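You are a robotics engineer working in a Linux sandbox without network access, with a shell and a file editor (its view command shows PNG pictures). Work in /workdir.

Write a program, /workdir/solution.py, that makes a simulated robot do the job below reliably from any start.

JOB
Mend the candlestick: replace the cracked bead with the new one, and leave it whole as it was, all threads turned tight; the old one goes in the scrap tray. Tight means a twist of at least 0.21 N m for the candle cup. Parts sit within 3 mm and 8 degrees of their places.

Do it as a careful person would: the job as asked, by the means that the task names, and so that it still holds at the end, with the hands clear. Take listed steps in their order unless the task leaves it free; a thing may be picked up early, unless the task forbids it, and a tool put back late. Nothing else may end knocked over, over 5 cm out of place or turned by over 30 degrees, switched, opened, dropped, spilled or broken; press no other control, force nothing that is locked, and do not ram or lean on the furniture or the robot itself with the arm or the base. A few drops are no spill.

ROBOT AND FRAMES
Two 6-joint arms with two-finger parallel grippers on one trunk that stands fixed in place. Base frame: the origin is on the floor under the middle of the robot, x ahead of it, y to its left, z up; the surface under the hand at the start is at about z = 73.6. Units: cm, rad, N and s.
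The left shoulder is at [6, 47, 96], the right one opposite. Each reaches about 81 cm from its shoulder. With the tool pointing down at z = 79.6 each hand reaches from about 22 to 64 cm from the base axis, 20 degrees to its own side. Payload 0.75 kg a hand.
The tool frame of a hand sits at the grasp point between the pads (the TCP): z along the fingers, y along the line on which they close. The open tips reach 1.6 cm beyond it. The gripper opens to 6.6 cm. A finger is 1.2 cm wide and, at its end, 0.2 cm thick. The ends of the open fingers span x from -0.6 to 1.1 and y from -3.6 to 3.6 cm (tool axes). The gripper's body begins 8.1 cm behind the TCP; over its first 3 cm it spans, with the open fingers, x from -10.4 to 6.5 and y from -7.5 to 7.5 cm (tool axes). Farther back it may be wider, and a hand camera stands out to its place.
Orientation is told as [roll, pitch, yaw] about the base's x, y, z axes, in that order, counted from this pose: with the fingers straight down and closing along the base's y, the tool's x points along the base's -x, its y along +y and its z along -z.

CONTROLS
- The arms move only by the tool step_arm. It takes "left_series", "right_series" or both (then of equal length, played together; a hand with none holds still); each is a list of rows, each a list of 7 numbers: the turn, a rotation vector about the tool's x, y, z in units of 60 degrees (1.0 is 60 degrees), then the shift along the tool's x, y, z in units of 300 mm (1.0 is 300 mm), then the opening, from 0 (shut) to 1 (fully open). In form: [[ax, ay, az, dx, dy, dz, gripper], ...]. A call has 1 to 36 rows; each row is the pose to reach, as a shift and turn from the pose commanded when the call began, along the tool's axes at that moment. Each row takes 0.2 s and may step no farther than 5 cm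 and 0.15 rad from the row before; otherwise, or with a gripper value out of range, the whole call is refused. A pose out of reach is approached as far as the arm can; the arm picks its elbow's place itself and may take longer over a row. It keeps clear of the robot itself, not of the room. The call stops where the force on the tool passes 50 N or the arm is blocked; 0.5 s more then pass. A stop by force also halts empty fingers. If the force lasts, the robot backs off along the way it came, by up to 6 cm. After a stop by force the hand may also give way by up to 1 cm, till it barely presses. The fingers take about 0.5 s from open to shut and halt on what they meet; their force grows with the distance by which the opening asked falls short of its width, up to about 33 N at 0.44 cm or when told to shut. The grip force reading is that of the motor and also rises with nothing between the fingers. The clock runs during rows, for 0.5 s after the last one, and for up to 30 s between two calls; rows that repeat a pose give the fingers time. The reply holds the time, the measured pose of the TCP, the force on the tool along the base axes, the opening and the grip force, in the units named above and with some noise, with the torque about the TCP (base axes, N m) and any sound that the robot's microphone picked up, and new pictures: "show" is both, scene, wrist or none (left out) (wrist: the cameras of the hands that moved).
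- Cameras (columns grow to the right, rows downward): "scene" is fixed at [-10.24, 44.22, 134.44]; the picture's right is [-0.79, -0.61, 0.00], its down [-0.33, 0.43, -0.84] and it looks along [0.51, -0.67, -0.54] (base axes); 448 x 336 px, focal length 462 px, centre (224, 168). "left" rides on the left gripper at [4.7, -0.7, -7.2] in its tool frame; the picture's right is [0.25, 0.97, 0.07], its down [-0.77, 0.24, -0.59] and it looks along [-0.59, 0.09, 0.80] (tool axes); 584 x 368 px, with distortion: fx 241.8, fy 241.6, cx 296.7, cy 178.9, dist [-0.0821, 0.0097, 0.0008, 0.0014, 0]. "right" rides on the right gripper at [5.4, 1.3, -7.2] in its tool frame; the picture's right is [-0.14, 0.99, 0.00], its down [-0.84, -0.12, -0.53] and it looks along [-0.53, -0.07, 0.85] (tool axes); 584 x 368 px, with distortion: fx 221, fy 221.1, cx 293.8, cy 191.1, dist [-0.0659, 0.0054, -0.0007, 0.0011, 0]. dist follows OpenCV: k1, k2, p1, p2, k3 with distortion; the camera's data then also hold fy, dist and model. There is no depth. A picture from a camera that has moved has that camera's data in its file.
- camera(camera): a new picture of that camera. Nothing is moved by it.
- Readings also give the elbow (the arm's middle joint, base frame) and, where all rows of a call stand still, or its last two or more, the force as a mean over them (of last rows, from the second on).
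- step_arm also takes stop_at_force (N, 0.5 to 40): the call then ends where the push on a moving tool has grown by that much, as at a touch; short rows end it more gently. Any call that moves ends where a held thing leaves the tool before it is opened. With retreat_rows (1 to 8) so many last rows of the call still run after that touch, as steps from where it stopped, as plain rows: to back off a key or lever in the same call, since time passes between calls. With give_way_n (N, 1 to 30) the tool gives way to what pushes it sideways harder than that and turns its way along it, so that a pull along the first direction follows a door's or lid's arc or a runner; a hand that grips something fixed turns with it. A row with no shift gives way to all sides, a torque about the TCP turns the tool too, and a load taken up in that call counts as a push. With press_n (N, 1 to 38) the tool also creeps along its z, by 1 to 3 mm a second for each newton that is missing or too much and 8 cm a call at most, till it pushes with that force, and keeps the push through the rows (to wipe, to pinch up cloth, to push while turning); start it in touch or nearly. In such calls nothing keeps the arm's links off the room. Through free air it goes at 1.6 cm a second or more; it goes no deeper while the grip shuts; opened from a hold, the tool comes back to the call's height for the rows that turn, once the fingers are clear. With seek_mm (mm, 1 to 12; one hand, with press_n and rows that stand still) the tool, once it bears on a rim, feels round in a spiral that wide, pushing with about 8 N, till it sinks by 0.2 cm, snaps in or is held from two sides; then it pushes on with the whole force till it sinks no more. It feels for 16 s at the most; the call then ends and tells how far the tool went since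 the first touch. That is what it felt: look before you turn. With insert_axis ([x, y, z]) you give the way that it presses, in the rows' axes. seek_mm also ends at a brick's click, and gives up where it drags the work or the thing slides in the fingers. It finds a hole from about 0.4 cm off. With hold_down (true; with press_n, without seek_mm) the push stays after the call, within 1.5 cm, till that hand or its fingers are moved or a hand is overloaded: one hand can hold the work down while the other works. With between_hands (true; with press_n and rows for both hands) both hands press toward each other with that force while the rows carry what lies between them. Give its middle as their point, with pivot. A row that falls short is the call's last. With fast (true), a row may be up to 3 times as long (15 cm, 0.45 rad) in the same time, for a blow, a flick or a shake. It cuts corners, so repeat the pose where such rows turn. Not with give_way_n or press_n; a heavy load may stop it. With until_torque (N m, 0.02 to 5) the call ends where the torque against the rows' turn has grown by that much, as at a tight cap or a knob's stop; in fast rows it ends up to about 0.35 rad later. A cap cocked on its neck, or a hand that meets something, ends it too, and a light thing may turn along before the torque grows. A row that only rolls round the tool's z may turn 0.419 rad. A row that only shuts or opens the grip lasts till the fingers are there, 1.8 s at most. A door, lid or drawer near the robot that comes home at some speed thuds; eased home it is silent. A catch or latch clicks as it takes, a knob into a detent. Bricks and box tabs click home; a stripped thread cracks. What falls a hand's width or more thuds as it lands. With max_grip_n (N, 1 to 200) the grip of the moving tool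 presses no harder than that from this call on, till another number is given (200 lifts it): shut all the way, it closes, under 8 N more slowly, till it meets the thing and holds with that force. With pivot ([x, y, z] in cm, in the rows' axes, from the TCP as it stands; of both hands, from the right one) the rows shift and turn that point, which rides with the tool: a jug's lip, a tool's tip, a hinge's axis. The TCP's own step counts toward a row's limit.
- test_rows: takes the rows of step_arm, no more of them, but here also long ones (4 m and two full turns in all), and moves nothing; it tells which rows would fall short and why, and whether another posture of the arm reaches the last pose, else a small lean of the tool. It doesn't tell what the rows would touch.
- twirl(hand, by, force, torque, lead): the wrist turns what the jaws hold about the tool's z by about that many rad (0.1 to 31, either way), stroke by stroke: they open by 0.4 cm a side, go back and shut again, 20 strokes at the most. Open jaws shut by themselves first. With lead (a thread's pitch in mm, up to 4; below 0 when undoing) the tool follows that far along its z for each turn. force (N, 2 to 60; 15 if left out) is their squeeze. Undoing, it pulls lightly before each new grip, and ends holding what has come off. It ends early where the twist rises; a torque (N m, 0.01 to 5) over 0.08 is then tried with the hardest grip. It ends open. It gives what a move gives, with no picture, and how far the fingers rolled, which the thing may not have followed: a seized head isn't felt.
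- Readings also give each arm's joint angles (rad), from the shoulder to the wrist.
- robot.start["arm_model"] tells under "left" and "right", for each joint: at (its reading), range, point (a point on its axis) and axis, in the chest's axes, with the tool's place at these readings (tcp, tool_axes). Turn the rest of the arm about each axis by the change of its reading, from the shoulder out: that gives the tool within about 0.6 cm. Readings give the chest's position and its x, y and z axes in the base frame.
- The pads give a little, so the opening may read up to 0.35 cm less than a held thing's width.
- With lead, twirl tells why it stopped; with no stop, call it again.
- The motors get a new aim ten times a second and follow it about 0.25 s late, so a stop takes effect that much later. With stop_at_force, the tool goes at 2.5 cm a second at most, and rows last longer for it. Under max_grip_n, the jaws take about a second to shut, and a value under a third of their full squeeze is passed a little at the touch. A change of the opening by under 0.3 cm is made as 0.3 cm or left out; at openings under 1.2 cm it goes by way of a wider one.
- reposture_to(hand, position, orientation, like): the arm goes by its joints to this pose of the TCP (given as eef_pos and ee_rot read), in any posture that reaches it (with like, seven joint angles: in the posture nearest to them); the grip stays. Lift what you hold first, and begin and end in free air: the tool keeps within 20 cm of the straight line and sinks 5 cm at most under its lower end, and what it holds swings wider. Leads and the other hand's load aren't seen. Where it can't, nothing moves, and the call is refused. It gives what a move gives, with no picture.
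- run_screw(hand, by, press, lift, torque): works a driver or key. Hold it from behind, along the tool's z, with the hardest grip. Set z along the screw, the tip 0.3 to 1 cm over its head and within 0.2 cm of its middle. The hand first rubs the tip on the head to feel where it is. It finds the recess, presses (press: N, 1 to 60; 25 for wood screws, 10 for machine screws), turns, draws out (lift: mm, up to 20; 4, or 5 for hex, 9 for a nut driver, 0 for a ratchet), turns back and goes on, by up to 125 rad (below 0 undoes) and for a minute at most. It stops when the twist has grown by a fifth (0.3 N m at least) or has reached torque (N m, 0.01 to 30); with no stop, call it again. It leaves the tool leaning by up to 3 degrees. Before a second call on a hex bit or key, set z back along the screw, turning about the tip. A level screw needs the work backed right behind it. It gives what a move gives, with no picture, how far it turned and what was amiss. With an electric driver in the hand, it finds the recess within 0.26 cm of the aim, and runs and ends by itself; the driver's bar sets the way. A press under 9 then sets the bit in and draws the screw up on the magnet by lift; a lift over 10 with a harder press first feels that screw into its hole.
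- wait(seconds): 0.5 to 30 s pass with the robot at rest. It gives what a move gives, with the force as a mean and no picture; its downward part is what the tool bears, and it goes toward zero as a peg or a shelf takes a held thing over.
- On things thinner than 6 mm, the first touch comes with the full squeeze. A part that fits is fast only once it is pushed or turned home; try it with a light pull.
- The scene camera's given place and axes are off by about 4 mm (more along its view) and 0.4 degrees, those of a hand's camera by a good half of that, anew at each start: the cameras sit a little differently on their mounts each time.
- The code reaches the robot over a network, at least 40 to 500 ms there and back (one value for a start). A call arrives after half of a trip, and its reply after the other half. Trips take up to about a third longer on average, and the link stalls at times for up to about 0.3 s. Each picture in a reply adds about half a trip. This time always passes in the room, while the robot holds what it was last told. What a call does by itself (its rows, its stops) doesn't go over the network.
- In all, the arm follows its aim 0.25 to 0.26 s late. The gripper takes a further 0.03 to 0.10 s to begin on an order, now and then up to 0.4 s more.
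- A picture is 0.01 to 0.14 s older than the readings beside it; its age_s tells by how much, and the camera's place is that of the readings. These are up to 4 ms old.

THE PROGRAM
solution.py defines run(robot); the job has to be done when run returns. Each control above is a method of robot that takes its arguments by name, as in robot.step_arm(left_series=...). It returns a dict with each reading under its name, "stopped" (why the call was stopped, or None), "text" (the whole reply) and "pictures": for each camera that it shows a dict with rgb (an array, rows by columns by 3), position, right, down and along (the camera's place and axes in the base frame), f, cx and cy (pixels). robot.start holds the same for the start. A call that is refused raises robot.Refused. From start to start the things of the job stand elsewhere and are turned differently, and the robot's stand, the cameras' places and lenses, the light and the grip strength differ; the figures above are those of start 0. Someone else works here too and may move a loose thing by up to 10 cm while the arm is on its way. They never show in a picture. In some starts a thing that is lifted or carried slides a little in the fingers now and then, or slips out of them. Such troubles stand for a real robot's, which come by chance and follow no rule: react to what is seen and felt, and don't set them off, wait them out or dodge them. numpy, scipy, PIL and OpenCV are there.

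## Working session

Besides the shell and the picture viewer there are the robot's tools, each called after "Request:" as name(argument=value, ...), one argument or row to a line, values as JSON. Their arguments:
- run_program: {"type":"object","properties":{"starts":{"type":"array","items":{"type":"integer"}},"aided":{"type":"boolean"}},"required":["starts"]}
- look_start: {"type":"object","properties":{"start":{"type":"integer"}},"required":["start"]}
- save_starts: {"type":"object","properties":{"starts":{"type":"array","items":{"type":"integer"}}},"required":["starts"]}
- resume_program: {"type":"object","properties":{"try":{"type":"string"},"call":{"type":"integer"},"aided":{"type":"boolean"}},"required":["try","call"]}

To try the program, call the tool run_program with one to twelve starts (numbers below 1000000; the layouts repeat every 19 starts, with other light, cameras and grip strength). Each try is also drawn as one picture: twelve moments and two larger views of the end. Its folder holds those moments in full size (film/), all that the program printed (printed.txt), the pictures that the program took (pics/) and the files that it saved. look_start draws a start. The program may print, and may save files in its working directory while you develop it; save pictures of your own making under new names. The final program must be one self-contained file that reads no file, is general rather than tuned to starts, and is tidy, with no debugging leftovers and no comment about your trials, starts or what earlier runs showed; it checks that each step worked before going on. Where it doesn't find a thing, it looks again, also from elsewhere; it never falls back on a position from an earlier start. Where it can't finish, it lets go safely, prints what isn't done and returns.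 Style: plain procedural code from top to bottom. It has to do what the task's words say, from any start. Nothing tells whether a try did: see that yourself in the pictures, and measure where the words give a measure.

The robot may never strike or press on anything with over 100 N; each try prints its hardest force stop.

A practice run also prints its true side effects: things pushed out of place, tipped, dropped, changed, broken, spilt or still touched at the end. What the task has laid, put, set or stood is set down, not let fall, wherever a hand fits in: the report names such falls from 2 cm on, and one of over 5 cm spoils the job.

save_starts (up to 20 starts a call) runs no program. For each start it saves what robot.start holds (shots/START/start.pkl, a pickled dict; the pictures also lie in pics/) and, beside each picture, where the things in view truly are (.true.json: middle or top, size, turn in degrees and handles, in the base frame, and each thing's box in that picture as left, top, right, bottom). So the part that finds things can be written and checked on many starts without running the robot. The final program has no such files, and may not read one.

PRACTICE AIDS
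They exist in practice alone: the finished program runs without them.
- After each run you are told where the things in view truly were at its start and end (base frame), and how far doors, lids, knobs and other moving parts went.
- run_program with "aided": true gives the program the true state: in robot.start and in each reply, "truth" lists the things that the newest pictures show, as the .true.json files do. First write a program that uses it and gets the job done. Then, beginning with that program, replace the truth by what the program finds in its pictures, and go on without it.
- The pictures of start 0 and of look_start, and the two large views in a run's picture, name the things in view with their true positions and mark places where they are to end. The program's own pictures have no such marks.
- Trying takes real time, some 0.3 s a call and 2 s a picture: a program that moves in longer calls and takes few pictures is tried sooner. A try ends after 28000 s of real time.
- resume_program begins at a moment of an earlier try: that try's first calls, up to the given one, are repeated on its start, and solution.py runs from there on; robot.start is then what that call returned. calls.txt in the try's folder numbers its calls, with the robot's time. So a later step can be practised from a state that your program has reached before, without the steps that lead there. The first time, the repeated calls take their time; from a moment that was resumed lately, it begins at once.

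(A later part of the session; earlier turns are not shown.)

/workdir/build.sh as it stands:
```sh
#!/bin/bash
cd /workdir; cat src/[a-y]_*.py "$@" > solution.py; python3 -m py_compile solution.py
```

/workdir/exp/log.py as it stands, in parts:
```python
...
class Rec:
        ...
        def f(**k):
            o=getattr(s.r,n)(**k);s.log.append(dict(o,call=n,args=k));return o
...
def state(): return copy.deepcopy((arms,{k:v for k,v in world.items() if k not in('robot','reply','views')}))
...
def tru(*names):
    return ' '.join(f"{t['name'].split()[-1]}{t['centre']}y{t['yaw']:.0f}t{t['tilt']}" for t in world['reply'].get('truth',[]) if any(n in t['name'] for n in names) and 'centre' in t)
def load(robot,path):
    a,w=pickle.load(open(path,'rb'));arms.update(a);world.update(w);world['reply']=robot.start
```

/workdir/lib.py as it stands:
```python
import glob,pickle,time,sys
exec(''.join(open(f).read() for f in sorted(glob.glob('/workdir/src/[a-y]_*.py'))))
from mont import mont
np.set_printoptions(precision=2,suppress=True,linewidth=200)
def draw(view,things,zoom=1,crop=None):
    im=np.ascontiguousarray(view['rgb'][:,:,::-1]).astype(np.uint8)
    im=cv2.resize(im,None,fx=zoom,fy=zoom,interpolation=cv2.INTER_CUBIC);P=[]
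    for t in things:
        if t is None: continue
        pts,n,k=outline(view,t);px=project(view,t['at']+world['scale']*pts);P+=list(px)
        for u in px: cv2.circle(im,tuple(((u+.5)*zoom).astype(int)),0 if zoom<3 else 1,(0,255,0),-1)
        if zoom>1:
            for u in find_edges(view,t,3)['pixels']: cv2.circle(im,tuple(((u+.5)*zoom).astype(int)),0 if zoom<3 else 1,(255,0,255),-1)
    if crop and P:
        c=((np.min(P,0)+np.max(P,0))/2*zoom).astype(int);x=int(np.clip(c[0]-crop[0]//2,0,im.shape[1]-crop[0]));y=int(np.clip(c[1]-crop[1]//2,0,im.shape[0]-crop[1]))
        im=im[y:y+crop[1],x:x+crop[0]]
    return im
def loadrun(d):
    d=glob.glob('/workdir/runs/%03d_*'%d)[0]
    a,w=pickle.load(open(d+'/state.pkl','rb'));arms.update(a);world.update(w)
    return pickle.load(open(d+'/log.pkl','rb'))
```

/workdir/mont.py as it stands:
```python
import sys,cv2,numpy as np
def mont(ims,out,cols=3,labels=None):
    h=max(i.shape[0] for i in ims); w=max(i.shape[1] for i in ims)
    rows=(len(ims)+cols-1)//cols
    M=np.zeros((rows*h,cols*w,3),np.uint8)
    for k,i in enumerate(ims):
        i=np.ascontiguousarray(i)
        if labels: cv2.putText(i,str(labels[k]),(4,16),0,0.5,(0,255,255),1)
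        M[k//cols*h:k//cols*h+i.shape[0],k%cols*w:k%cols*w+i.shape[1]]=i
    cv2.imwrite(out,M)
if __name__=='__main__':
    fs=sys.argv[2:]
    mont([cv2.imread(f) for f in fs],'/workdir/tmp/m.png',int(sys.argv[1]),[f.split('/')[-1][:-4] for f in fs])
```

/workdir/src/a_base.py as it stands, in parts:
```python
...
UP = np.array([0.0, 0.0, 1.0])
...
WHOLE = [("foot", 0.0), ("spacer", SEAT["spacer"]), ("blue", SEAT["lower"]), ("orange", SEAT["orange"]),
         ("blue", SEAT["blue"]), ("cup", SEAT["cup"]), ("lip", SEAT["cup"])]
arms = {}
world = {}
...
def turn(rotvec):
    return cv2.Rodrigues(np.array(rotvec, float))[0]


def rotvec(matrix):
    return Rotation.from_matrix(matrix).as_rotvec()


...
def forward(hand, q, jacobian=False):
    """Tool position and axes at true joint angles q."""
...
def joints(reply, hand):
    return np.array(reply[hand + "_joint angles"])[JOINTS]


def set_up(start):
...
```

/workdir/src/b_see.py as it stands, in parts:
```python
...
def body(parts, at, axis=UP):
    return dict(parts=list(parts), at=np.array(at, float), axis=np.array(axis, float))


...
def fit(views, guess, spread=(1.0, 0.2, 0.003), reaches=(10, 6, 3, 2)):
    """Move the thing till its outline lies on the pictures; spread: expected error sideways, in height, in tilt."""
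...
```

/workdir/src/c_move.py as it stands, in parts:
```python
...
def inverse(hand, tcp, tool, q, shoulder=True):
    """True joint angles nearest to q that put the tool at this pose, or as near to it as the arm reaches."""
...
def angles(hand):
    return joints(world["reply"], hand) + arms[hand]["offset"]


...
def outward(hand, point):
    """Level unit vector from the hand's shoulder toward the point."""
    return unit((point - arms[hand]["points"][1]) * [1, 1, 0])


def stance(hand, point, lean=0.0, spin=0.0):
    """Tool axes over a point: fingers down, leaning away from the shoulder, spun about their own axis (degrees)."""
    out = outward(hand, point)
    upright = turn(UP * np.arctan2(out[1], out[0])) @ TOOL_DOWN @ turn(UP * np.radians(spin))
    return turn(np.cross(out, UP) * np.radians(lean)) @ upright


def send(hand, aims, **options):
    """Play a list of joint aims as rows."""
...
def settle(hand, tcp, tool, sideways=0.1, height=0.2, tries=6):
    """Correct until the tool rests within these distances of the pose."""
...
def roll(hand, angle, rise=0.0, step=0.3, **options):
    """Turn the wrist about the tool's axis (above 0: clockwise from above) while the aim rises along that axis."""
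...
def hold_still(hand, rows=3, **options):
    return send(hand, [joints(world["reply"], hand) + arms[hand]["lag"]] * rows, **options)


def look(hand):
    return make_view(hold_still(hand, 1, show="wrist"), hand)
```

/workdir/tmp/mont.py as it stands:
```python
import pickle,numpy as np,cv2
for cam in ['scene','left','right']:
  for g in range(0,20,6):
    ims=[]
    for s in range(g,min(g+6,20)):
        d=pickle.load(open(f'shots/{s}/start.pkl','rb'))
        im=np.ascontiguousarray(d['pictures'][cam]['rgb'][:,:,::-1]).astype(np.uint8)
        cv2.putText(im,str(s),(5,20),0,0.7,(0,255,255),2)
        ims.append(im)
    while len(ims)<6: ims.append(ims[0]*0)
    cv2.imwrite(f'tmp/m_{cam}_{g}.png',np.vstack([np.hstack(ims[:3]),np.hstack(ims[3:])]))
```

Request:
resume_program(
  try="009_start0",
  call=115,
  aided=true,
)

```text
start 0: the program ran to its end; ended at 347 s after 111 calls; force stops 0; side effects: stick cup is still touched; picture: runs/010_start0/film.png
truly, at the start (base frame, cm): candlestick foot middle [38.2, -2.8, 81.2], turned -94.0 degrees; brass spacer middle [38.2, -2.8, 77.9], turned -94.0 degrees; large blue bead middle [38.2, -2.8, 79.7], turned -94.0 degrees; new bead middle [33.7, 9.5, 76.0], turned -90.0 degrees; large blue bead middle [38.2, -2.8, 85.6], turned -94.0 degrees; candle cup middle [38.2, -2.8, 88.9], turned -94.0 degrees; cracked bead middle [38.2, -2.8, 82.6], turned -94.0 degrees; scrap tray top [33.2, -20.6, 74.9], turned 98.0 degrees; scrap tray middle [33.2, -20.6, 75.8], turned 98.0 degrees; label middle [32.6, 27.7, 78.7], turned -85.0 degrees; label feeder middle [38.7, 28.2, 78.6], turned -85.0 degrees; repair board middle [33.0, -4.7, 74.0], turned -93.0 degrees; candlestick leaflet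 middle [67.0, -7.4, 86.9], turned -91.0 degrees; mailer right lid wing middle [29.4, 40.8, 73.7], turned to 0.0 degrees (shut 90.0, open 0.0); mailer tuck flap middle [41.6, 41.0, 73.7], turned to -0.0 degrees (shut 90.0, open 0.0)
truly, at the end (base frame, cm): candlestick foot middle [37.4, -5.1, 81.2], turned -86.0 degrees; brass spacer middle [37.4, -5.1, 77.9], turned -84.0 degrees; large blue bead middle [37.4, -5.1, 79.7], turned -84.0 degrees; new bead middle [33.7, 9.5, 76.0], turned -90.0 degrees; large blue bead middle [37.4, -5.1, 85.6], turned -84.0 degrees; candle cup middle [37.4, -5.1, 89.3], turned -126.0 degrees; cracked bead middle [37.4, -5.1, 82.6], turned -84.0 degrees; scrap tray top [33.3, -20.6, 74.9], turned 98.0 degrees; repair board middle [33.0, -4.6, 74.0], turned -93.0 degrees; scrap tray middle [33.3, -20.6, 75.8], turned 98.0 degrees; label feeder middle [38.7, 28.2, 78.6], turned -85.0 degrees; candlestick leaflet middle [67.0, -7.4, 86.9], turned -91.0 degrees
truly, parts that move: mailer right lid wing turns from 90 (shut) to 0 (open) degrees: 0 at the start, 0 to 0 on the way, 0 at the end; mailer tuck flap turns from 90 (shut) to 0 (open) degrees: -0 at the start, -0 to -0 on the way, -0 at the end
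, -4.3, 81.2]y-86t0 cup[38.1, -3.7, 91.0]y-126t2
OFFSET (0, -0.3)
67 1.6 [-0.07 -0.39  1.12] F [4.0, 5.4, -1.6] foot[37.8, -4.3, 81.2]y-86t0 cup[37.7, -4.6, 91.2]y-126t1
69 1.0 [-0.07 -0.4   0.92] F [4.9, 6.7, -1.1] foot[37.8, -4.3, 81.2]y-86t0 cup[37.7, -4.6, 91.0]y-126t1
71 0.6 [ 0.08 -0.43  0.66] F [5.9, 5.8, -0.6] foot[37.8, -4.3, 81.2]y-86t0 cup[37.8, -4.6, 90.7]y-126t1
73 0.2 [-0.19 -0.44 -0.04] F [5.6, 5.8, -1.2] foot[37.8, -4.3, 81.2]y-86t0 cup[37.6, -4.7, 90.0]y-126t1
75 -0.3 [-0.12 -0.38 -0.03] F [-1.0, -1.7, -0.1] foot[37.8, -4.3, 81.2]y-86t0 cup[37.6, -4.6, 90.0]y-126t0
77 -0.8 [ 0.07 -0.13 -0.29] F [-3.9, -4.7, -0.3] foot[37.8, -4.3, 81.2]y-86t0 cup[37.8, -4.3, 89.8]y-126t0
79 -1.2 [ 0.08 -0.03 -0.73] F [3.3, 4.4, 13.2] foot[37.8, -4.3, 81.2]y-86t0 cup[37.8, -4.3, 89.3]y-126t0
81 up [0.44 0.54 1.27] F [-3.5, -5.1, -3.0] foot[37.4, -5.2, 81.2]y-86t0 cup[37.8, -4.5, 91.3]y-126t2
OFFSET (0.35, 0)
83 1.6 [0.13 0.03 1.14] F [4.4, 6.5, -1.0] foot[37.4, -5.2, 81.2]y-86t0 cup[37.5, -5.1, 91.2]y-126t1
85 1.0 [ 0.26 -0.18  0.94] F [2.7, 6.4, -1.5] foot[37.4, -5.2, 81.2]y-86t0 cup[37.6, -5.3, 91.0]y-126t1
87 0.6 [ 0.27 -0.06  0.44] F [3.2, 6.0, -1.1] foot[37.4, -5.2, 81.2]y-86t0 cup[37.6, -5.2, 90.5]y-126t1
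89 0.2 [ 0.37 -0.14  0.15] F [4.3, 5.3, -1.2] foot[37.4, -5.2, 81.2]y-86t0 cup[37.7, -5.3, 90.2]y-126t0
91 -0.3 [ 0.34 -0.02 -0.12] F [-3.4, -5.9, -1.7] foot[37.4, -5.2, 81.2]y-86t0 cup[37.7, -5.1, 89.9]y-126t0
93 -0.8 [ 0.53  0.27 -0.11] F [-1.2, -0.8, 3.2] foot[37.4, -5.2, 81.2]y-86t0 cup[37.8, -4.9, 89.9]y-126t0
95 -1.2 [ 0.55  0.29 -0.1 ] F [1.0, 1.8, 16.6] foot[37.4, -5.2, 81.2]y-86t0 cup[37.9, -4.8, 89.9]y-126t1
97 up [0.5  0.22 1.87] F [-4.0, -5.1, -2.6] foot[37.4, -5.2, 81.2]y-86t0 cup[37.8, -4.9, 91.9]y-126t1
OFFSET (0, 0)
99 1.6 [-0.03 -0.09  0.96] F [3.9, 6.5, -1.4] foot[37.4, -5.2, 81.2]y-86t0 cup[37.3, -5.2, 91.0]y-126t2
101 1.0 [-0.08 -0.06  0.96] F [1.1, 2.7, -1.7] foot[37.4, -5.2, 81.2]y-86t0 cup[37.3, -5.2, 91.0]y-126t2
103 0.6 [-0.06 -0.04  0.59] F [3.6, 6.1, -1.0] foot[37.4, -5.2, 81.2]y-86t0 cup[37.3, -5.1, 90.6]y-126t1
105 0.2 [0.06 0.12 0.37] F [4.9, 5.6, -0.8] foot[37.4, -5.2, 81.2]y-86t0 cup[37.4, -5.0, 90.4]y-126t0
107 -0.3 [-0.03 -0.01 -0.26] F [3.7, 4.1, -0.3] foot[37.4, -5.2, 81.2]y-86t0 cup[37.3, -5.1, 89.8]y-126t1
109 -0.8 [ 0.1   0.02 -0.45] F [0.2, 0.3, 0.5] foot[37.4, -5.1, 81.2]y-86t0 cup[37.4, -5.1, 89.6]y-126t0
111 -1.2 [ 0.08  0.01 -0.72] F [0.3, -0.6, 7.5] foot[37.4, -5.1, 81.2]y-86t0 cup[37.4, -5.1, 89.3]y-126t0
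```

```bash
cd /workdir && head -38 runs/010_start0/printed.txt | cut -c1-130
```

```text
1 0 [-0.07  0.04  7.08] F [-3.4, -2.2, -3.6] foot[38.9, -2.8, 81.2]y-86t0 cup[38.7, -2.8, 97.1]y-126t1
OFFSET (0, 0)
3 1.6 [-0.02 -0.02  1.17] F [5.6, 6.8, -0.7] foot[38.9, -2.8, 81.2]y-86t0 cup[38.8, -2.8, 91.2]y-126t1
5 1.0 [ 0.   -0.01  1.2 ] F [-0.9, -1.2, -3.1] foot[38.9, -2.8, 81.2]y-86t0 cup[38.9, -2.8, 91.2]y-126t1
7 0.6 [0.05 0.01 0.48] F [3.8, 3.5, -2.0] foot[38.9, -2.8, 81.2]y-86t0 cup[38.9, -2.8, 90.5]y-126t1
9 0.2 [ 0.02 -0.04  0.14] F [5.0, 6.5, -1.1] foot[38.9, -2.8, 81.2]y-86t0 cup[38.9, -2.8, 90.2]y-126t1
11 -0.3 [0.13 0.1  0.11] F [4.7, 5.8, -0.4] foot[38.9, -2.8, 81.2]y-86t0 cup[39.0, -2.7, 90.1]y-126t1
13 -0.8 [ 0.11  0.02 -0.27] F [-4.3, -6.4, 2.5] foot[38.9, -2.8, 81.2]y-86t0 cup[38.9, -2.8, 89.8]y-126t1
15 -1.2 [ 0.06 -0.05 -0.75] F [-0.6, -1.6, 4.4] foot[38.9, -2.8, 81.2]y-86t0 cup[38.9, -2.8, 89.3]y-126t0
17 up [0.2  0.35 0.87] F [-2.5, -3.6, -3.4] foot[38.6, -3.1, 81.2]y-86t0 cup[38.7, -2.7, 90.9]y-126t1
OFFSET (0.15, 0)
19 1.6 [0.09 0.18 1.06] F [4.8, 8.3, -0.6] foot[38.6, -3.1, 81.2]y-86t0 cup[38.6, -2.9, 91.1]y-126t1
21 1.0 [ 0.14 -0.01  0.58] F [3.1, 3.5, -1.7] foot[38.6, -3.1, 81.2]y-86t0 cup[38.7, -3.1, 90.6]y-126t1
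23 0.6 [ 0.14 -0.    0.58] F [0.9, 2.9, -3.4] foot[38.6, -3.1, 81.2]y-86t0 cup[38.7, -3.1, 90.6]y-126t1
25 0.2 [0.13 0.07 0.4 ] F [3.9, 6.5, -0.4] foot[38.6, -3.1, 81.2]y-86t0 cup[38.7, -3.0, 90.5]y-126t0
27 -0.3 [ 0.21  0.04 -0.23] F [0.8, 1.3, -2.1] foot[38.6, -3.1, 81.2]y-86t0 cup[38.7, -3.1, 89.9]y-126t0
29 -0.8 [ 0.15 -0.01 -0.29] F [3.1, 4.9, 2.7] foot[38.6, -3.1, 81.2]y-86t0 cup[38.7, -3.1, 89.8]y-126t0
31 -1.2 [ 0.05 -0.05 -0.74] F [-0.6, -0.3, 3.1] foot[38.6, -3.1, 81.2]y-86t0 cup[38.6, -3.1, 89.3]y-126t0
33 up [0.28 0.29 0.78] F [-1.6, -4.3, -3.5] foot[38.4, -3.6, 81.2]y-86t0 cup[38.6, -3.2, 90.8]y-126t2
OFFSET (0, 0.2)
35 1.6 [0.08 0.23 1.56] F [5.4, 7.5, 0.0] foot[38.4, -3.6, 81.2]y-86t0 cup[38.4, -3.3, 91.6]y-126t0
37 1.0 [0.1  0.26 1.16] F [4.5, 6.4, 0.0] foot[38.4, -3.6, 81.2]y-86t0 cup[38.4, -3.4, 91.2]y-126t0
39 0.6 [-0.09  0.19  0.6 ] F [3.6, 5.8, -1.7] foot[38.4, -3.6, 81.2]y-86t0 cup[38.2, -3.4, 90.7]y-126t0
41 0.2 [0.16 0.22 0.26] F [5.3, 6.4, -0.8] foot[38.4, -3.6, 81.2]y-86t0 cup[38.5, -3.4, 90.3]y-126t0
43 -0.3 [ 0.12  0.28 -0.09] F [3.3, 4.6, -0.8] foot[38.4, -3.6, 81.2]y-86t0 cup[38.4, -3.3, 90.0]y-126t0
45 -0.8 [ 0.16  0.33 -0.12] F [4.1, 4.1, 3.8] foot[38.4, -3.6, 81.2]y-86t0 cup[38.5, -3.3, 89.9]y-126t1
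47 -1.2 [ 0.09  0.24 -0.12] F [-2.7, -4.3, 7.6] foot[38.4, -3.6, 81.2]y-86t0 cup[38.4, -3.3, 89.9]y-126t1
49 up [-0.12  0.    0.77] F [-3.0, -6.1, -3.0] foot[38.4, -3.6, 81.2]y-86t0 cup[38.2, -3.5, 90.8]y-126t1
OFFSET (-0.25, 0)
51 1.6 [-0.24  0.09  0.93] F [3.7, 5.1, -1.5] foot[38.4, -3.6, 81.2]y-86t0 cup[38.1, -3.4, 91.0]y-126t1
53 1.0 [-0.25  0.15  0.65] F [5.8, 7.1, -0.9] foot[38.4, -3.6, 81.2]y-86t0 cup[38.1, -3.4, 90.7]y-126t1
55 0.6 [-0.32 -0.02  0.59] F [4.4, 6.7, -1.5] foot[38.4, -3.6, 81.2]y-86t0 cup[38.0, -3.6, 90.6]y-126t1
57 0.2 [-0.25  0.06  0.58] F [3.3, 5.2, -0.9] foot[38.4, -3.6, 81.2]y-86t0 cup[38.1, -3.5, 90.6]y-126t1
59 -0.3 [-0.18 -0.   -0.13] F [4.6, 5.8, 0.2] foot[38.4, -3.6, 81.2]y-86t0 cup[38.1, -3.6, 89.9]y-126t0
61 -0.8 [-0.17  0.03 -0.13] F [3.8, 4.2, 4.3] foot[38.4, -3.6, 81.2]y-86t0 cup[38.1, -3.6, 89.9]y-126t1
63 -1.2 [-0.01 -0.09 -0.72] F [1.3, 0.9, 1.0] foot[38.3, -3.6, 81.2]y-85t0 cup[38.3, -3.6, 89.3]y-126t0
65 up [0.38 0.5  0.91] F [-3.6, -4.0, -2.7] foot[37.8, -4.3, 81.2]y-86t0 cup[38.1, -3.7, 91.0]y-126t2
OFFSET (0, -0.3)
```

```bash
cd /workdir && cat > tmp/t3.py <<'E'
import sys;sys.path.insert(0,'/workdir')
from lib import *
L=pickle.load(open('runs/008_start0/log.pkl','rb'))+pickle.load(open('runs/009_start0/log.pkl','rb'))[1:8]+pickle.load(open('runs/010_start0/log.pkl','rb'))[1:]
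set_up(L[0]);h='right'
p,R=forward(h,joints(L[0],h));I=lambda a:np.round(a*1000).astype(int)
for i,r in enumerate(L[1:],1):
    rows=r['args'].get(h+'_series')
    if not rows: continue
    q0=joints(L[i-1],h);q=joints(r,h)
    if i-115 in(14,16,32,62,64,80):
        print(i-115,'before lag',I(inverse(h,p,R,q0)-q0),'F',L[i-1][h+'_contact_force'])
        for w in np.array(rows)[:-2]: print('    aim',I(inverse(h,p+R@w[3:6]*30,R@turn(w[:3]*np.radians(60)),q0)-q0))
        print('   moved',I(q-q0),forward(h,q)[0]-forward(h,q0)[0])
    w=np.array(rows[-1]);p=p+R@w[3:6]*30;R=R@turn(w[:3]*np.radians(60))
print(forward(h,q,True)[2][:3]/1000*10)
E
python3 tmp/t3.py
```

```text
14 before lag [ 0  8  0  6 -5  0] F [-4.3, -6.4, 2.5]
    aim [  4  14  10   3 -18  -1]
   moved [ 0  2  0 -2  2  0] [ 0.   -0.06 -0.11]
16 before lag [  4   5  10   5 -18  -1] F [-0.6, -1.6, 4.4]
    aim [  4   5 -34   4  30  -1]
    aim [  5   4 -66   4  67  -2]
    aim [  5   4 -98   4 102  -3]
   moved [  3  17 -87   0  96   0] [-0.14  0.08  1.64]
32 before lag [  0   2  10   2 -16   6] F [-0.6, -0.3, 3.1]
    aim [  0   1 -30   2  30   7]
    aim [  0   0 -62   2  67   8]
    aim [ -1   0 -93   3 103   9]
   moved [  0  14 -75  -3  93   5] [-0.04 -0.18  1.45]
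62 before lag [  3 -25  13   5 -10  -2] F [3.8, 4.2, 4.3]
    aim [  3  10  12   8 -14  -5]
   moved [ -3   8   3   0 -13  -9] [ 0.21  0.02 -0.51]
64 before lag [ 6  2  9  8 -1  4] F [1.3, 0.9, 1.0]
    aim [  5   2 -23   9  35   5]
    aim [ -1   2 -55  10  74   6]
    aim [ -2   1 -87  11 111   7]
   moved [  0  18 -85   6 107   4] [-0.19 -0.07  1.52]
80 before lag [ 0  4 15 -1 -6  2] F [3.3, 4.4, 13.2]
    aim [  0   4 -31  -2  41   3]
    aim [  0   4 -64  -2  83   4]
    aim [  0   4 -97  -3 122   4]
   moved [  2  12 -89  -7 120   7] [-0.09 -0.2   1.96]
[[-0.43 -0.04 -0.16 -0.16 -0.11 -0.  ]
 [ 0.31 -0.05 -0.22  0.11 -0.16 -0.  ]
 [ 0.   -0.53 -0.3  -0.   -0.01 -0.  ]]
```

```bash
cd /workdir && cat > tmp/t3.py <<'E'
import sys;sys.path.insert(0,'/workdir')
from lib import *
L=pickle.load(open('runs/008_start0/log.pkl','rb'))+pickle.load(open('runs/009_start0/log.pkl','rb'))[1:8]+pickle.load(open('runs/010_start0/log.pkl','rb'))[1:]
set_up(L[0]);h='right'
p,R=forward(h,joints(L[0],h));I=lambda a:np.round(a*1000).astype(int)
for i,r in enumerate(L[1:],1):
    rows=r['args'].get(h+'_series')
    if not rows: continue
    q=joints(r,h)
    w=np.array(rows[-1]);p=p+R@w[3:6]*30;R=R@turn(w[:3]*np.radians(60))
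    if np.abs(w[:6]).max()>1e-9 and (i<17 or 108<i<165):
        a=inverse(h,p,R,q);m,M=forward(h,q);u=outward(h,m);B=np.array([u,np.cross(UP,u),UP])
        print(i,'aim',I(a[[1,2,4]]),'q',I(q[[1,2,4]]),'lag',I((a-q)[[1,2,4]]),'dp',B@(p-m),'pitch',I(B@rotvec(R@M.T))[1],'F',np.round(B@r[h+'_contact_force']),'T',np.round(B@r[h+'_torque'],2)[1])
E
python3 tmp/t3.py
```

```text
2 aim [ 590  969 1546] q [ 590  960 1553] lag [ 0  9 -7] dp [-0.03  0.43 -0.27] pitch 2 F [-7. -0. -2.] T -0.12
3 aim [ 738  847 1517] q [ 738  843 1522] lag [ 0  4 -5] dp [ 0.02  0.17 -0.13] pitch -1 F [-7.  0. -2.] T -0.12
4 aim [ 708  872 1500] q [ 738  845 1517] lag [-30  27 -17] dp [-0.16 -0.03  0.83] pitch -20 F [ 6. -1.  1.] T 0.09
5 aim [ 693  890 1490] q [ 735  871 1503] lag [-42  19 -13] dp [-0.05 -0.06  1.75] pitch -36 F [9. 0. 0.] T 0.12
6 aim [ 692  861 1515] q [ 730  862 1518] lag [-38  -1  -3] dp [0.13 0.05 2.14] pitch -42 F [-0.  1. -4.] T -0.14
7 aim [ 692  849 1517] q [ 730  833 1529] lag [-38  16 -12] dp [-0.04  0.22  1.63] pitch -34 F [-3. -0. -2.] T -0.16
8 aim [ 692  865 1508] q [ 730  848 1518] lag [-38  17 -10] dp [-0.1   0.27  1.57] pitch -31 F [ 6.  0. -1.] T -0.03
10 aim [ 732 1000 1353] q [ 735  997 1354] lag [-3  3 -1] dp [-0.04  0.11  0.07] pitch -1 F [2. 0. 0.] T 0.07
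11 aim [ 732 1012 1344] q [ 735 1014 1340] lag [-3 -2  4] dp [-0.   -0.16  0.23] pitch -1 F [4. 0. 2.] T 0.13
12 aim [ 732  999 1353] q [ 733 1002 1353] lag [-1 -3  0] dp [ 0.1  -0.    0.15] pitch -5 F [-7.  0. -1.] T -0.12
13 aim [ 732 1009 1344] q [ 735 1009 1344] lag [-3  0  0] dp [0.01 0.18 0.16] pitch -2 F [3. 0. 1.] T 0.1
14 aim [ 732  997 1352] q [ 735 1009 1346] lag [ -3 -12   6] dp [0.18 0.06 0.51] pitch -8 F [-3. -0.  0.] T 0.02
15 aim [ 732  989 1355] q [ 733  993 1356] lag [-1 -4 -1] dp [ 0.12 -0.02  0.17] pitch -5 F [-6. -1. -1.] T -0.11
109 aim [ 727  977 1373] q [ 756  967 1379] lag [-29  10  -6] dp [0.05 0.08 1.29] pitch -24 F [ 4.  0. -2.] T -0.01
110 aim [ 727  949 1392] q [ 756  946 1396] lag [-29   3  -4] dp [0.18 0.3  1.53] pitch -31 F [ 2. -0. -2.] T 0.09
112 aim [ 709  855 1501] q [ 745  869 1492] lag [-36 -14   9] dp [0.18 0.22 2.44] pitch -41 F [ 0.  0. -4.] T -0.13
114 aim [ 710  723 1620] q [ 737  721 1627] lag [-27   2  -7] dp [ 0.05 -0.02  1.44] pitch -32 F [-3. -0. -4.] T -0.13
117 aim [ 712  903 1443] q [ 745  901 1447] lag [-33   2  -4] dp [ 0.15 -0.03  1.8 ] pitch -35 F [9. 0. 0.] T 0.11
119 aim [ 712  907 1433] q [ 745  901 1447] lag [-33   6 -14] dp [ 0.25 -0.04  1.69] pitch -41 F [-2.  0. -4.] T -0.06
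121 aim [ 712  922 1416] q [ 745  923 1419] lag [-33  -1  -3] dp [ 0.2  -0.03  1.87] pitch -37 F [ 7. -0. -1.] T 0.05
123 aim [ 712  934 1403] q [ 745  934 1408] lag [-33   0  -5] dp [0.25 0.01 1.86] pitch -39 F [ 9.  0. -1.] T 0.15
125 aim [ 712  950 1382] q [ 745  935 1398] lag [-33  15 -16] dp [0.12 0.05 1.4 ] pitch -34 F [ 7.  0. -0.] T 0.13
127 aim [ 755  946 1384] q [ 747  946 1389] lag [ 8  0 -5] dp [ 0.04  0.14 -0.46] pitch 4 F [-7. -1.  2.] T -0.01
129 aim [ 761  956 1371] q [ 749  946 1391] lag [ 12  10 -20] dp [ 0.06  0.35 -0.98] pitch 3 F [-6. -0.  7.] T 0.19
131 aim [ 760  848 1491] q [ 773  859 1485] lag [-13 -11   6] dp [0.18 0.16 1.09] pitch -19 F [-5.  0. -3.] T -0.13
133 aim [ 703  919 1441] q [ 745  904 1454] lag [-42  15 -13] dp [ 0.08 -0.13  1.91] pitch -40 F [10.  0.  0.] T 0.14
135 aim [ 699  940 1420] q [ 740  929 1433] lag [-41  11 -13] dp [ 0.15 -0.13  1.94] pitch -42 F [ 9. -0. -1.] T 0.09
137 aim [ 699  940 1420] q [ 740  930 1433] lag [-41  10 -13] dp [ 0.19 -0.02  1.99] pitch -44 F [ 4.  1. -2.] T -0.08
139 aim [ 699  952 1407] q [ 740  935 1422] lag [-41  17 -15] dp [ 0.09 -0.05  1.77] pitch -40 F [ 8. -0. -1.] T 0.11
141 aim [ 699  969 1384] q [ 738  962 1395] lag [-39   7 -11] dp [0.23 0.1  1.93] pitch -42 F [ 1.  1. -2.] T -0.11
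143 aim [ 699  992 1363] q [ 730  979 1379] lag [-31  13 -16] dp [0.17 0.12 1.32] pitch -34 F [6. 0. 4.] T 0.19
145 aim [ 737  994 1352] q [ 735  984 1368] lag [  2  10 -16] dp [ 0.04  0.03 -0.4 ] pitch -4 F [-0. -1.  3.] T 0.46
147 aim [ 735  891 1471] q [ 749  909 1461] lag [-14 -18  10] dp [0.27 0.08 1.34] pitch -23 F [-3.  0. -4.] T -0.13
149 aim [ 673  961 1421] q [ 714  946 1435] lag [-41  15 -14] dp [0.06 0.32 1.84] pitch -40 F [10.  0. -1.] T 0.11
151 aim [ 673  976 1405] q [ 712  962 1421] lag [-39  14 -16] dp [0.12 0.37 1.73] pitch -41 F [ 8.  0. -1.] T 0.11
153 aim [ 673  991 1392] q [ 709  986 1398] lag [-36   5  -6] dp [0.14 0.25 1.83] pitch -37 F [ 7. -1. -2.] T 0.0
155 aim [ 673 1009 1368] q [ 709  997 1377] lag [-36  12  -9] dp [0.05 0.31 1.61] pitch -33 F [ 8. -0. -1.] T 0.13
157 aim [ 673 1026 1349] q [ 710 1009 1363] lag [-37  17 -14] dp [0.05 0.34 1.5 ] pitch -34 F [ 7.  1. -1.] T 0.1
159 aim [ 674 1045 1328] q [ 702 1023 1344] lag [-28  22 -16] dp [-0.08  0.36  0.91] pitch -22 F [ 7. -0.  4.] T 0.19
161 aim [ 716 1042 1340] q [ 700 1030 1342] lag [16 12 -2] dp [-0.38  0.34 -1.26] pitch 27 F [-4. -1.  6.] T -0.12
163 aim [ 715  959 1427] q [ 716  969 1422] lag [ -1 -10   5] dp [0.12 0.29 0.34] pitch -5 F [-7.  0. -2.] T -0.15
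```

```bash
cd /workdir && cat > exp/e8.py <<'E'
CUP=[('cup',0),('lip',0)]
def trial(robot):
    load(robot,'/workdir/runs/010_start0/state.pkl')
    s=world['scale'];h='right';arm=arms[h];c=world['stick']['at']
    def rep(tag):
        r=world['reply'];print(len(robot.log)-1,tag,'%.2f'%angles(h)[5],'Fz',r[h+'_contact_force'][2],'Tz',r[h+'_torque'][2],r['stopped'],tru('cup','foot'),' '.join(l for l in r['text'].split('\n') if not l.startswith(('left_','right_','clock','chest','right joints','left joints'))))
    def regrip():
        arm['grip']=.7;hold_still(h,3);roll(h,-2.6-angles(h)[5])
        v=look(h);f=world['stick']=fit([v],body(WHOLE[:5],world['stick']['at']));c=f['at']
        settle(h,c+15.2*s*UP,stance(h,c,0,-150),tries=3)
        arm['grip']=0;hold_still(h,5)
        for i in range(8):
            if world['reply'][h+'_contact_force'][2]>10:break
            q=joints(world['reply'],h)+arm['lag'];lag=arm['lag']+[0,.01,0,0,0,0];send(h,[q+[0,.01,0,0,0,0]]*2);rep('press')
    for k in range(4):
        regrip();roll(h,5.2,until_torque=.15,show='wrist');rep('stroke')
    for k in range(3):
        regrip()
        for i in range(13):
            roll(h,.4,step=.15,show='wrist');rep('inc')
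            if abs(world['reply'][h+'_torque'][2])>.45:return
            if abs([t for t in world['reply']['truth'] if 'foot' in t['name']][0]['yaw']+86)>50:return
E
./build.sh exp/log.py exp/e8.py
```

```text
(no output)
```

Request:
resume_program(
  try="010_start0",
  call=226,
  aided=true,
)

```text
start 0: the program ran to its end; ended at 501 s after 101 calls; force stops 0; side effects: stick cup is still touched; picture: runs/011_start0/film.png
truly, at the start (base frame, cm): candlestick foot middle [38.2, -2.8, 81.2], turned -94.0 degrees; brass spacer middle [38.2, -2.8, 77.9], turned -94.0 degrees; large blue bead middle [38.2, -2.8, 79.7], turned -94.0 degrees; new bead middle [33.7, 9.5, 76.0], turned -90.0 degrees; large blue bead middle [38.2, -2.8, 85.6], turned -94.0 degrees; candle cup middle [38.2, -2.8, 88.9], turned -94.0 degrees; cracked bead middle [38.2, -2.8, 82.6], turned -94.0 degrees; scrap tray top [33.2, -20.6, 74.9], turned 98.0 degrees; scrap tray middle [33.2, -20.6, 75.8], turned 98.0 degrees; label middle [32.6, 27.7, 78.7], turned -85.0 degrees; label feeder middle [38.7, 28.2, 78.6], turned -85.0 degrees; repair board middle [33.0, -4.7, 74.0], turned -93.0 degrees; candlestick leaflet middle [67.0, -7.4, 86.9], turned -91.0 degrees; mailer right lid wing middle [29.4, 40.8, 73.7], turned to 0.0 degrees (shut 90.0, open 0.0); mailer tuck flap middle [41.6, 41.0, 73.7], turned to -0.0 degrees (shut 90.0, open 0.0)
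truly, at the end (base frame, cm): candlestick foot middle [37.2, -4.5, 81.2], turned -149.0 degrees; brass spacer middle [37.3, -4.5, 77.9], turned -147.0 degrees; large blue bead middle [37.3, -4.5, 79.7], turned -147.0 degrees; new bead middle [33.7, 9.6, 76.0], turned -90.0 degrees; large blue bead middle [37.3, -4.5, 85.6], turned -147.0 degrees; candle cup middle [37.2, -4.5, 88.9], turned 34.0 degrees; cracked bead middle [37.3, -4.5, 82.6], turned -147.0 degrees; scrap tray top [33.3, -20.5, 74.9], turned 98.0 degrees; repair board middle [33.1, -4.6, 74.0], turned -93.0 degrees; label middle [32.6, 27.7, 78.7], turned -85.0 degrees; scrap tray middle [33.3, -20.5, 75.8], turned 98.0 degrees; label feeder middle [38.7, 28.2, 78.6], turned -85.0 degrees; candlestick leaflet middle [67.0, -7.4, 86.9], turned -91.0 degrees; mailer right lid wing middle [29.4, 40.8, 73.7], turned to 0.0 degrees (shut 90.0, open 0.0); mailer right back ear middle [24.0, 46.7, 73.7], turned to 0.0 degrees (shut 90.0, open 0.0)
truly, parts that move: mailer right lid wing turns from 90 (shut) to 0 (open) degrees: 0 at the start, 0 to 0 on the way, 0 at the end; mailer tuck flap turns from 90 (shut) to 0 (open) degrees: -0 at the start, -0 to -0 on the way, -0 at the end; mailer right back ear turns from 90 (shut) to 0 (open) degrees: 0 at the start, 0 to 0 on the way, 0 at the end; mailer lid turns from 90 (shut) to 0 (open) degrees: -0 at the start, -0 to -0 on the way, -0 at the end; mailer right inner wall turns from 90 (shut) to 0 (open) degrees: -0 at the start, -0 to -0 on the way, -0 at the end
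, 89.0]y34t0 stops so far: 1
72 inc -0.63 Fz 11.9 Tz 0.04 None foot[37.5, -4.5, 81.2]y-91t0 cup[37.5, -4.5, 89.0]y11t0 stops so far: 1
73 inc -0.23 Fz 10.3 Tz 0.07 None foot[37.5, -4.5, 81.2]y-91t0 cup[37.5, -4.5, 89.0]y-11t0 stops so far: 1
74 inc 0.17 Fz 10.1 Tz 0.06 None foot[37.5, -4.5, 81.2]y-91t0 cup[37.5, -4.5, 89.0]y-34t0 stops so far: 1
75 inc 0.57 Fz 11.7 Tz 0.05 None foot[37.5, -4.5, 81.2]y-91t0 cup[37.5, -4.5, 88.9]y-57t0 stops so far: 1
76 inc 0.97 Fz 10.3 Tz 0.01 None foot[37.5, -4.5, 81.2]y-91t0 cup[37.5, -4.5, 88.9]y-80t0 stops so far: 1
77 inc 1.37 Fz 16.9 Tz 0.04 None foot[37.5, -4.5, 81.2]y-91t0 cup[37.5, -4.5, 88.9]y-103t0 stops so far: 1
78 inc 1.77 Fz 17.5 Tz 0.0 None foot[37.5, -4.5, 81.2]y-91t0 cup[37.5, -4.5, 88.9]y-126t0 stops so far: 1
79 inc 2.18 Fz 16.5 Tz 0.03 None foot[37.5, -4.5, 81.2]y-91t0 cup[37.5, -4.5, 88.9]y-149t0 stops so far: 1
80 inc 2.57 Fz 15.0 Tz 0.04 None foot[37.5, -4.5, 81.2]y-91t0 cup[37.5, -4.5, 88.9]y-172t0 stops so far: 1
88 press -2.62 Fz -3.2 Tz 0.02 None foot[37.5, -4.6, 81.2]y-90t0 cup[37.5, -4.6, 88.9]y-172t0 stops so far: 1
89 press -2.62 Fz -2.2 Tz 0.0 None foot[37.4, -4.6, 81.2]y-90t0 cup[37.4, -4.6, 88.9]y-172t0 stops so far: 1
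90 press -2.62 Fz 1.2 Tz -0.05 None foot[37.4, -4.5, 81.2]y-90t0 cup[37.4, -4.5, 88.9]y-172t0 stops so far: 1
91 press -2.62 Fz 0.7 Tz -0.01 None foot[37.4, -4.5, 81.2]y-91t0 cup[37.4, -4.5, 88.9]y-172t0 stops so far: 1
92 press -2.62 Fz 4.1 Tz 0.0 None foot[37.4, -4.5, 81.2]y-91t0 cup[37.4, -4.5, 88.9]y-172t0 stops so far: 1
93 press -2.62 Fz 7.8 Tz 0.0 None foot[37.4, -4.5, 81.2]y-91t0 cup[37.4, -4.5, 88.9]y-172t0 stops so far: 1
94 press -2.62 Fz 13.0 Tz 0.02 None foot[37.4, -4.5, 81.2]y-90t0 cup[37.4, -4.5, 88.9]y-172t0 stops so far: 1
95 inc -2.23 Fz 12.2 Tz -0.01 None foot[37.4, -4.5, 81.2]y-90t0 cup[37.4, -4.5, 88.9]y166t0 stops so far: 1
96 inc -1.83 Fz 11.6 Tz 0.05 None foot[37.4, -4.5, 81.2]y-91t0 cup[37.4, -4.5, 88.9]y143t0 stops so far: 1
97 inc -1.44 Fz 11.0 Tz 0.15 None foot[37.4, -4.5, 81.2]y-91t0 cup[37.4, -4.5, 88.9]y121t0 stops so far: 1
98 inc -1.06 Fz 9.5 Tz 0.37 None foot[37.4, -4.5, 81.2]y-91t0 cup[37.4, -4.5, 88.9]y101t0 stops so far: 1
99 inc -0.65 Fz 13.8 Tz 0.4 None foot[37.4, -4.5, 81.2]y-108t0 cup[37.4, -4.5, 88.9]y79t0 stops so far: 1
100 inc -0.25 Fz 10.1 Tz 0.42 None foot[37.3, -4.6, 81.2]y-127t0 cup[37.3, -4.6, 88.9]y57t0 stops so far: 1
101 inc 0.15 Fz 9.5 Tz 0.37 None foot[37.3, -4.5, 81.2]y-149t0 cup[37.2, -4.5, 88.9]y35t0 stops so far: 1
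```

```bash
cd /workdir && grep -v press runs/011_start0/printed.txt | head -20 | cut -c1-260
```

```text
11 stroke 2.57 Fz 9.8 Tz 0.0 None foot[37.4, -5.1, 81.2]y-86t0 cup[37.4, -5.1, 89.2]y-63t0 
25 stroke 2.57 Fz 10.8 Tz 0.01 None foot[37.5, -4.9, 81.2]y-87t0 cup[37.5, -4.9, 89.2]y0t0 
40 stroke 2.57 Fz 12.3 Tz 0.08 None foot[37.5, -4.8, 81.2]y-87t0 cup[37.5, -4.8, 89.1]y62t0 
54 stroke 2.58 Fz 8.5 Tz 0.03 None foot[37.5, -4.5, 81.2]y-91t0 cup[37.5, -4.6, 89.0]y125t0 stops so far: 1
68 inc -2.23 Fz 11.4 Tz 0.03 None foot[37.5, -4.5, 81.2]y-91t0 cup[37.5, -4.5, 89.0]y103t0 stops so far: 1
69 inc -1.83 Fz 13.1 Tz 0.01 None foot[37.5, -4.5, 81.2]y-91t0 cup[37.5, -4.5, 89.0]y80t0 stops so far: 1
70 inc -1.43 Fz 12.5 Tz 0.02 None foot[37.5, -4.5, 81.2]y-91t0 cup[37.5, -4.5, 89.0]y57t0 stops so far: 1
71 inc -1.03 Fz 10.7 Tz 0.01 None foot[37.5, -4.5, 81.2]y-91t0 cup[37.5, -4.5, 89.0]y34t0 stops so far: 1
72 inc -0.63 Fz 11.9 Tz 0.04 None foot[37.5, -4.5, 81.2]y-91t0 cup[37.5, -4.5, 89.0]y11t0 stops so far: 1
73 inc -0.23 Fz 10.3 Tz 0.07 None foot[37.5, -4.5, 81.2]y-91t0 cup[37.5, -4.5, 89.0]y-11t0 stops so far: 1
74 inc 0.17 Fz 10.1 Tz 0.06 None foot[37.5, -4.5, 81.2]y-91t0 cup[37.5, -4.5, 89.0]y-34t0 stops so far: 1
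75 inc 0.57 Fz 11.7 Tz 0.05 None foot[37.5, -4.5, 81.2]y-91t0 cup[37.5, -4.5, 88.9]y-57t0 stops so far: 1
76 inc 0.97 Fz 10.3 Tz 0.01 None foot[37.5, -4.5, 81.2]y-91t0 cup[37.5, -4.5, 88.9]y-80t0 stops so far: 1
77 inc 1.37 Fz 16.9 Tz 0.04 None foot[37.5, -4.5, 81.2]y-91t0 cup[37.5, -4.5, 88.9]y-103t0 stops so far: 1
78 inc 1.77 Fz 17.5 Tz 0.0 None foot[37.5, -4.5, 81.2]y-91t0 cup[37.5, -4.5, 88.9]y-126t0 stops so far: 1
79 inc 2.18 Fz 16.5 Tz 0.03 None foot[37.5, -4.5, 81.2]y-91t0 cup[37.5, -4.5, 88.9]y-149t0 stops so far: 1
80 inc 2.57 Fz 15.0 Tz 0.04 None foot[37.5, -4.5, 81.2]y-91t0 cup[37.5, -4.5, 88.9]y-172t0 stops so far: 1
95 inc -2.23 Fz 12.2 Tz -0.01 None foot[37.4, -4.5, 81.2]y-90t0 cup[37.4, -4.5, 88.9]y166t0 stops so far: 1
96 inc -1.83 Fz 11.6 Tz 0.05 None foot[37.4, -4.5, 81.2]y-91t0 cup[37.4, -4.5, 88.9]y143t0 stops so far: 1
97 inc -1.44 Fz 11.0 Tz 0.15 None foot[37.4, -4.5, 81.2]y-91t0 cup[37.4, -4.5, 88.9]y121t0 stops so far: 1
```

View /workdir/runs/011_start0/film.png

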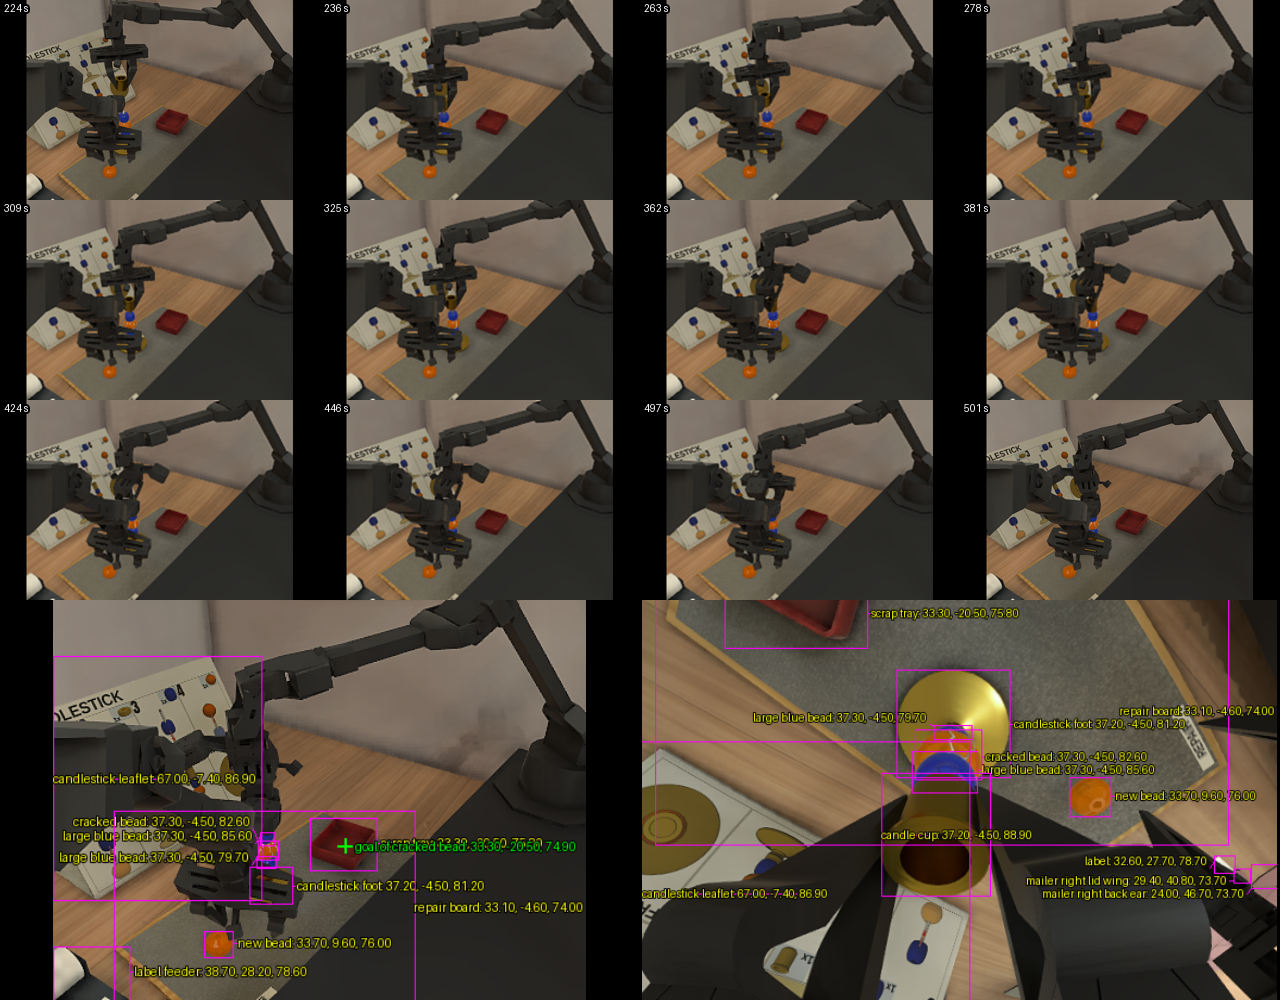

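```bash
cd /workdir && python3 - <<'E'
from lib import *
L=loadrun(11)
for i,r in enumerate(L):
    if r.get('stopped'):
        print(i,r['stopped'],[l for l in r['text'].split('\n') if not l.startswith(('left','chest'))])
        for j in range(i-3,i+3):print(j,np.array(L[j]['args']['right_series'][-1])*[60,60,60,30,30,30,1],len(L[j]['args']['right_series']),L[j]['right_joint angles'],L[j]['right_contact_force'])
E
```

```text
42 stopped in row 16 (right hand): the arm was blocked (hand on the other arm); the commanded pose is now the measured one ['clock: 417.6', 'right_eef_pos: [38.63, -5.15, 87.63]', 'right_ee_rot: [-0.025, 0.018, 2.044]', 'right_contact_force: [-0.4, -1.4, 0.1]', 'right_torque: [-0.02, 0.03, -0.03]', 'right_width: 4.66', 'right_finger_force: 0.1', 'right_joint angles: [0.918, 0.695, 0.0, 1.133, -0.028, 1.3, -1.119]', 'right_elbow: [20.41, -28.11, 115.21]', "right joints allow a turn about the tool's z of: [4.014, -1.92]", 'stops so far: 1', 'stopped in row 16 (right hand): the arm was blocked (hand on the other arm); the commanded pose is now the measured one']
39 [-0.32 -0.47 -0.01 -0.08  0.04  0.53  0.  ] 2 [0.953, 0.665, 0.0, 1.134, -0.017, 1.311, -2.541] [-5.2, -8.4, 13.4]
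40 [  0.     0.   297.94   0.     0.    -0.     0.  ] 18 [0.951, 0.672, 0.0, 1.127, -0.017, 1.311, 2.648] [-4.1, -5.5, 12.3]
41 [0.  0.  0.  0.  0.  0.  0.7] 3 [0.951, 0.691, 0.0, 1.131, -0.017, 1.306, 2.656] [-0.7, -1.0, 1.3]
42 [   0.      0.   -296.42    0.      0.     -0.      0.7 ] 18 [0.918, 0.695, 0.0, 1.133, -0.028, 1.3, -1.119] [-0.4, -1.4, 0.1]
43 [0.  0.  0.  0.  0.  0.  0.7] 1 [0.918, 0.695, 0.0, 1.133, -0.028, 1.3, -1.105] [-0.7, -1.1, 0.3]
44 [  3.89   0.23 -82.82  -2.01   0.63  -3.16   0.7 ] 17 [0.951, 0.656, 0.0, 1.145, -0.016, 1.288, -2.52] [-0.5, -0.1, -1.2]
```

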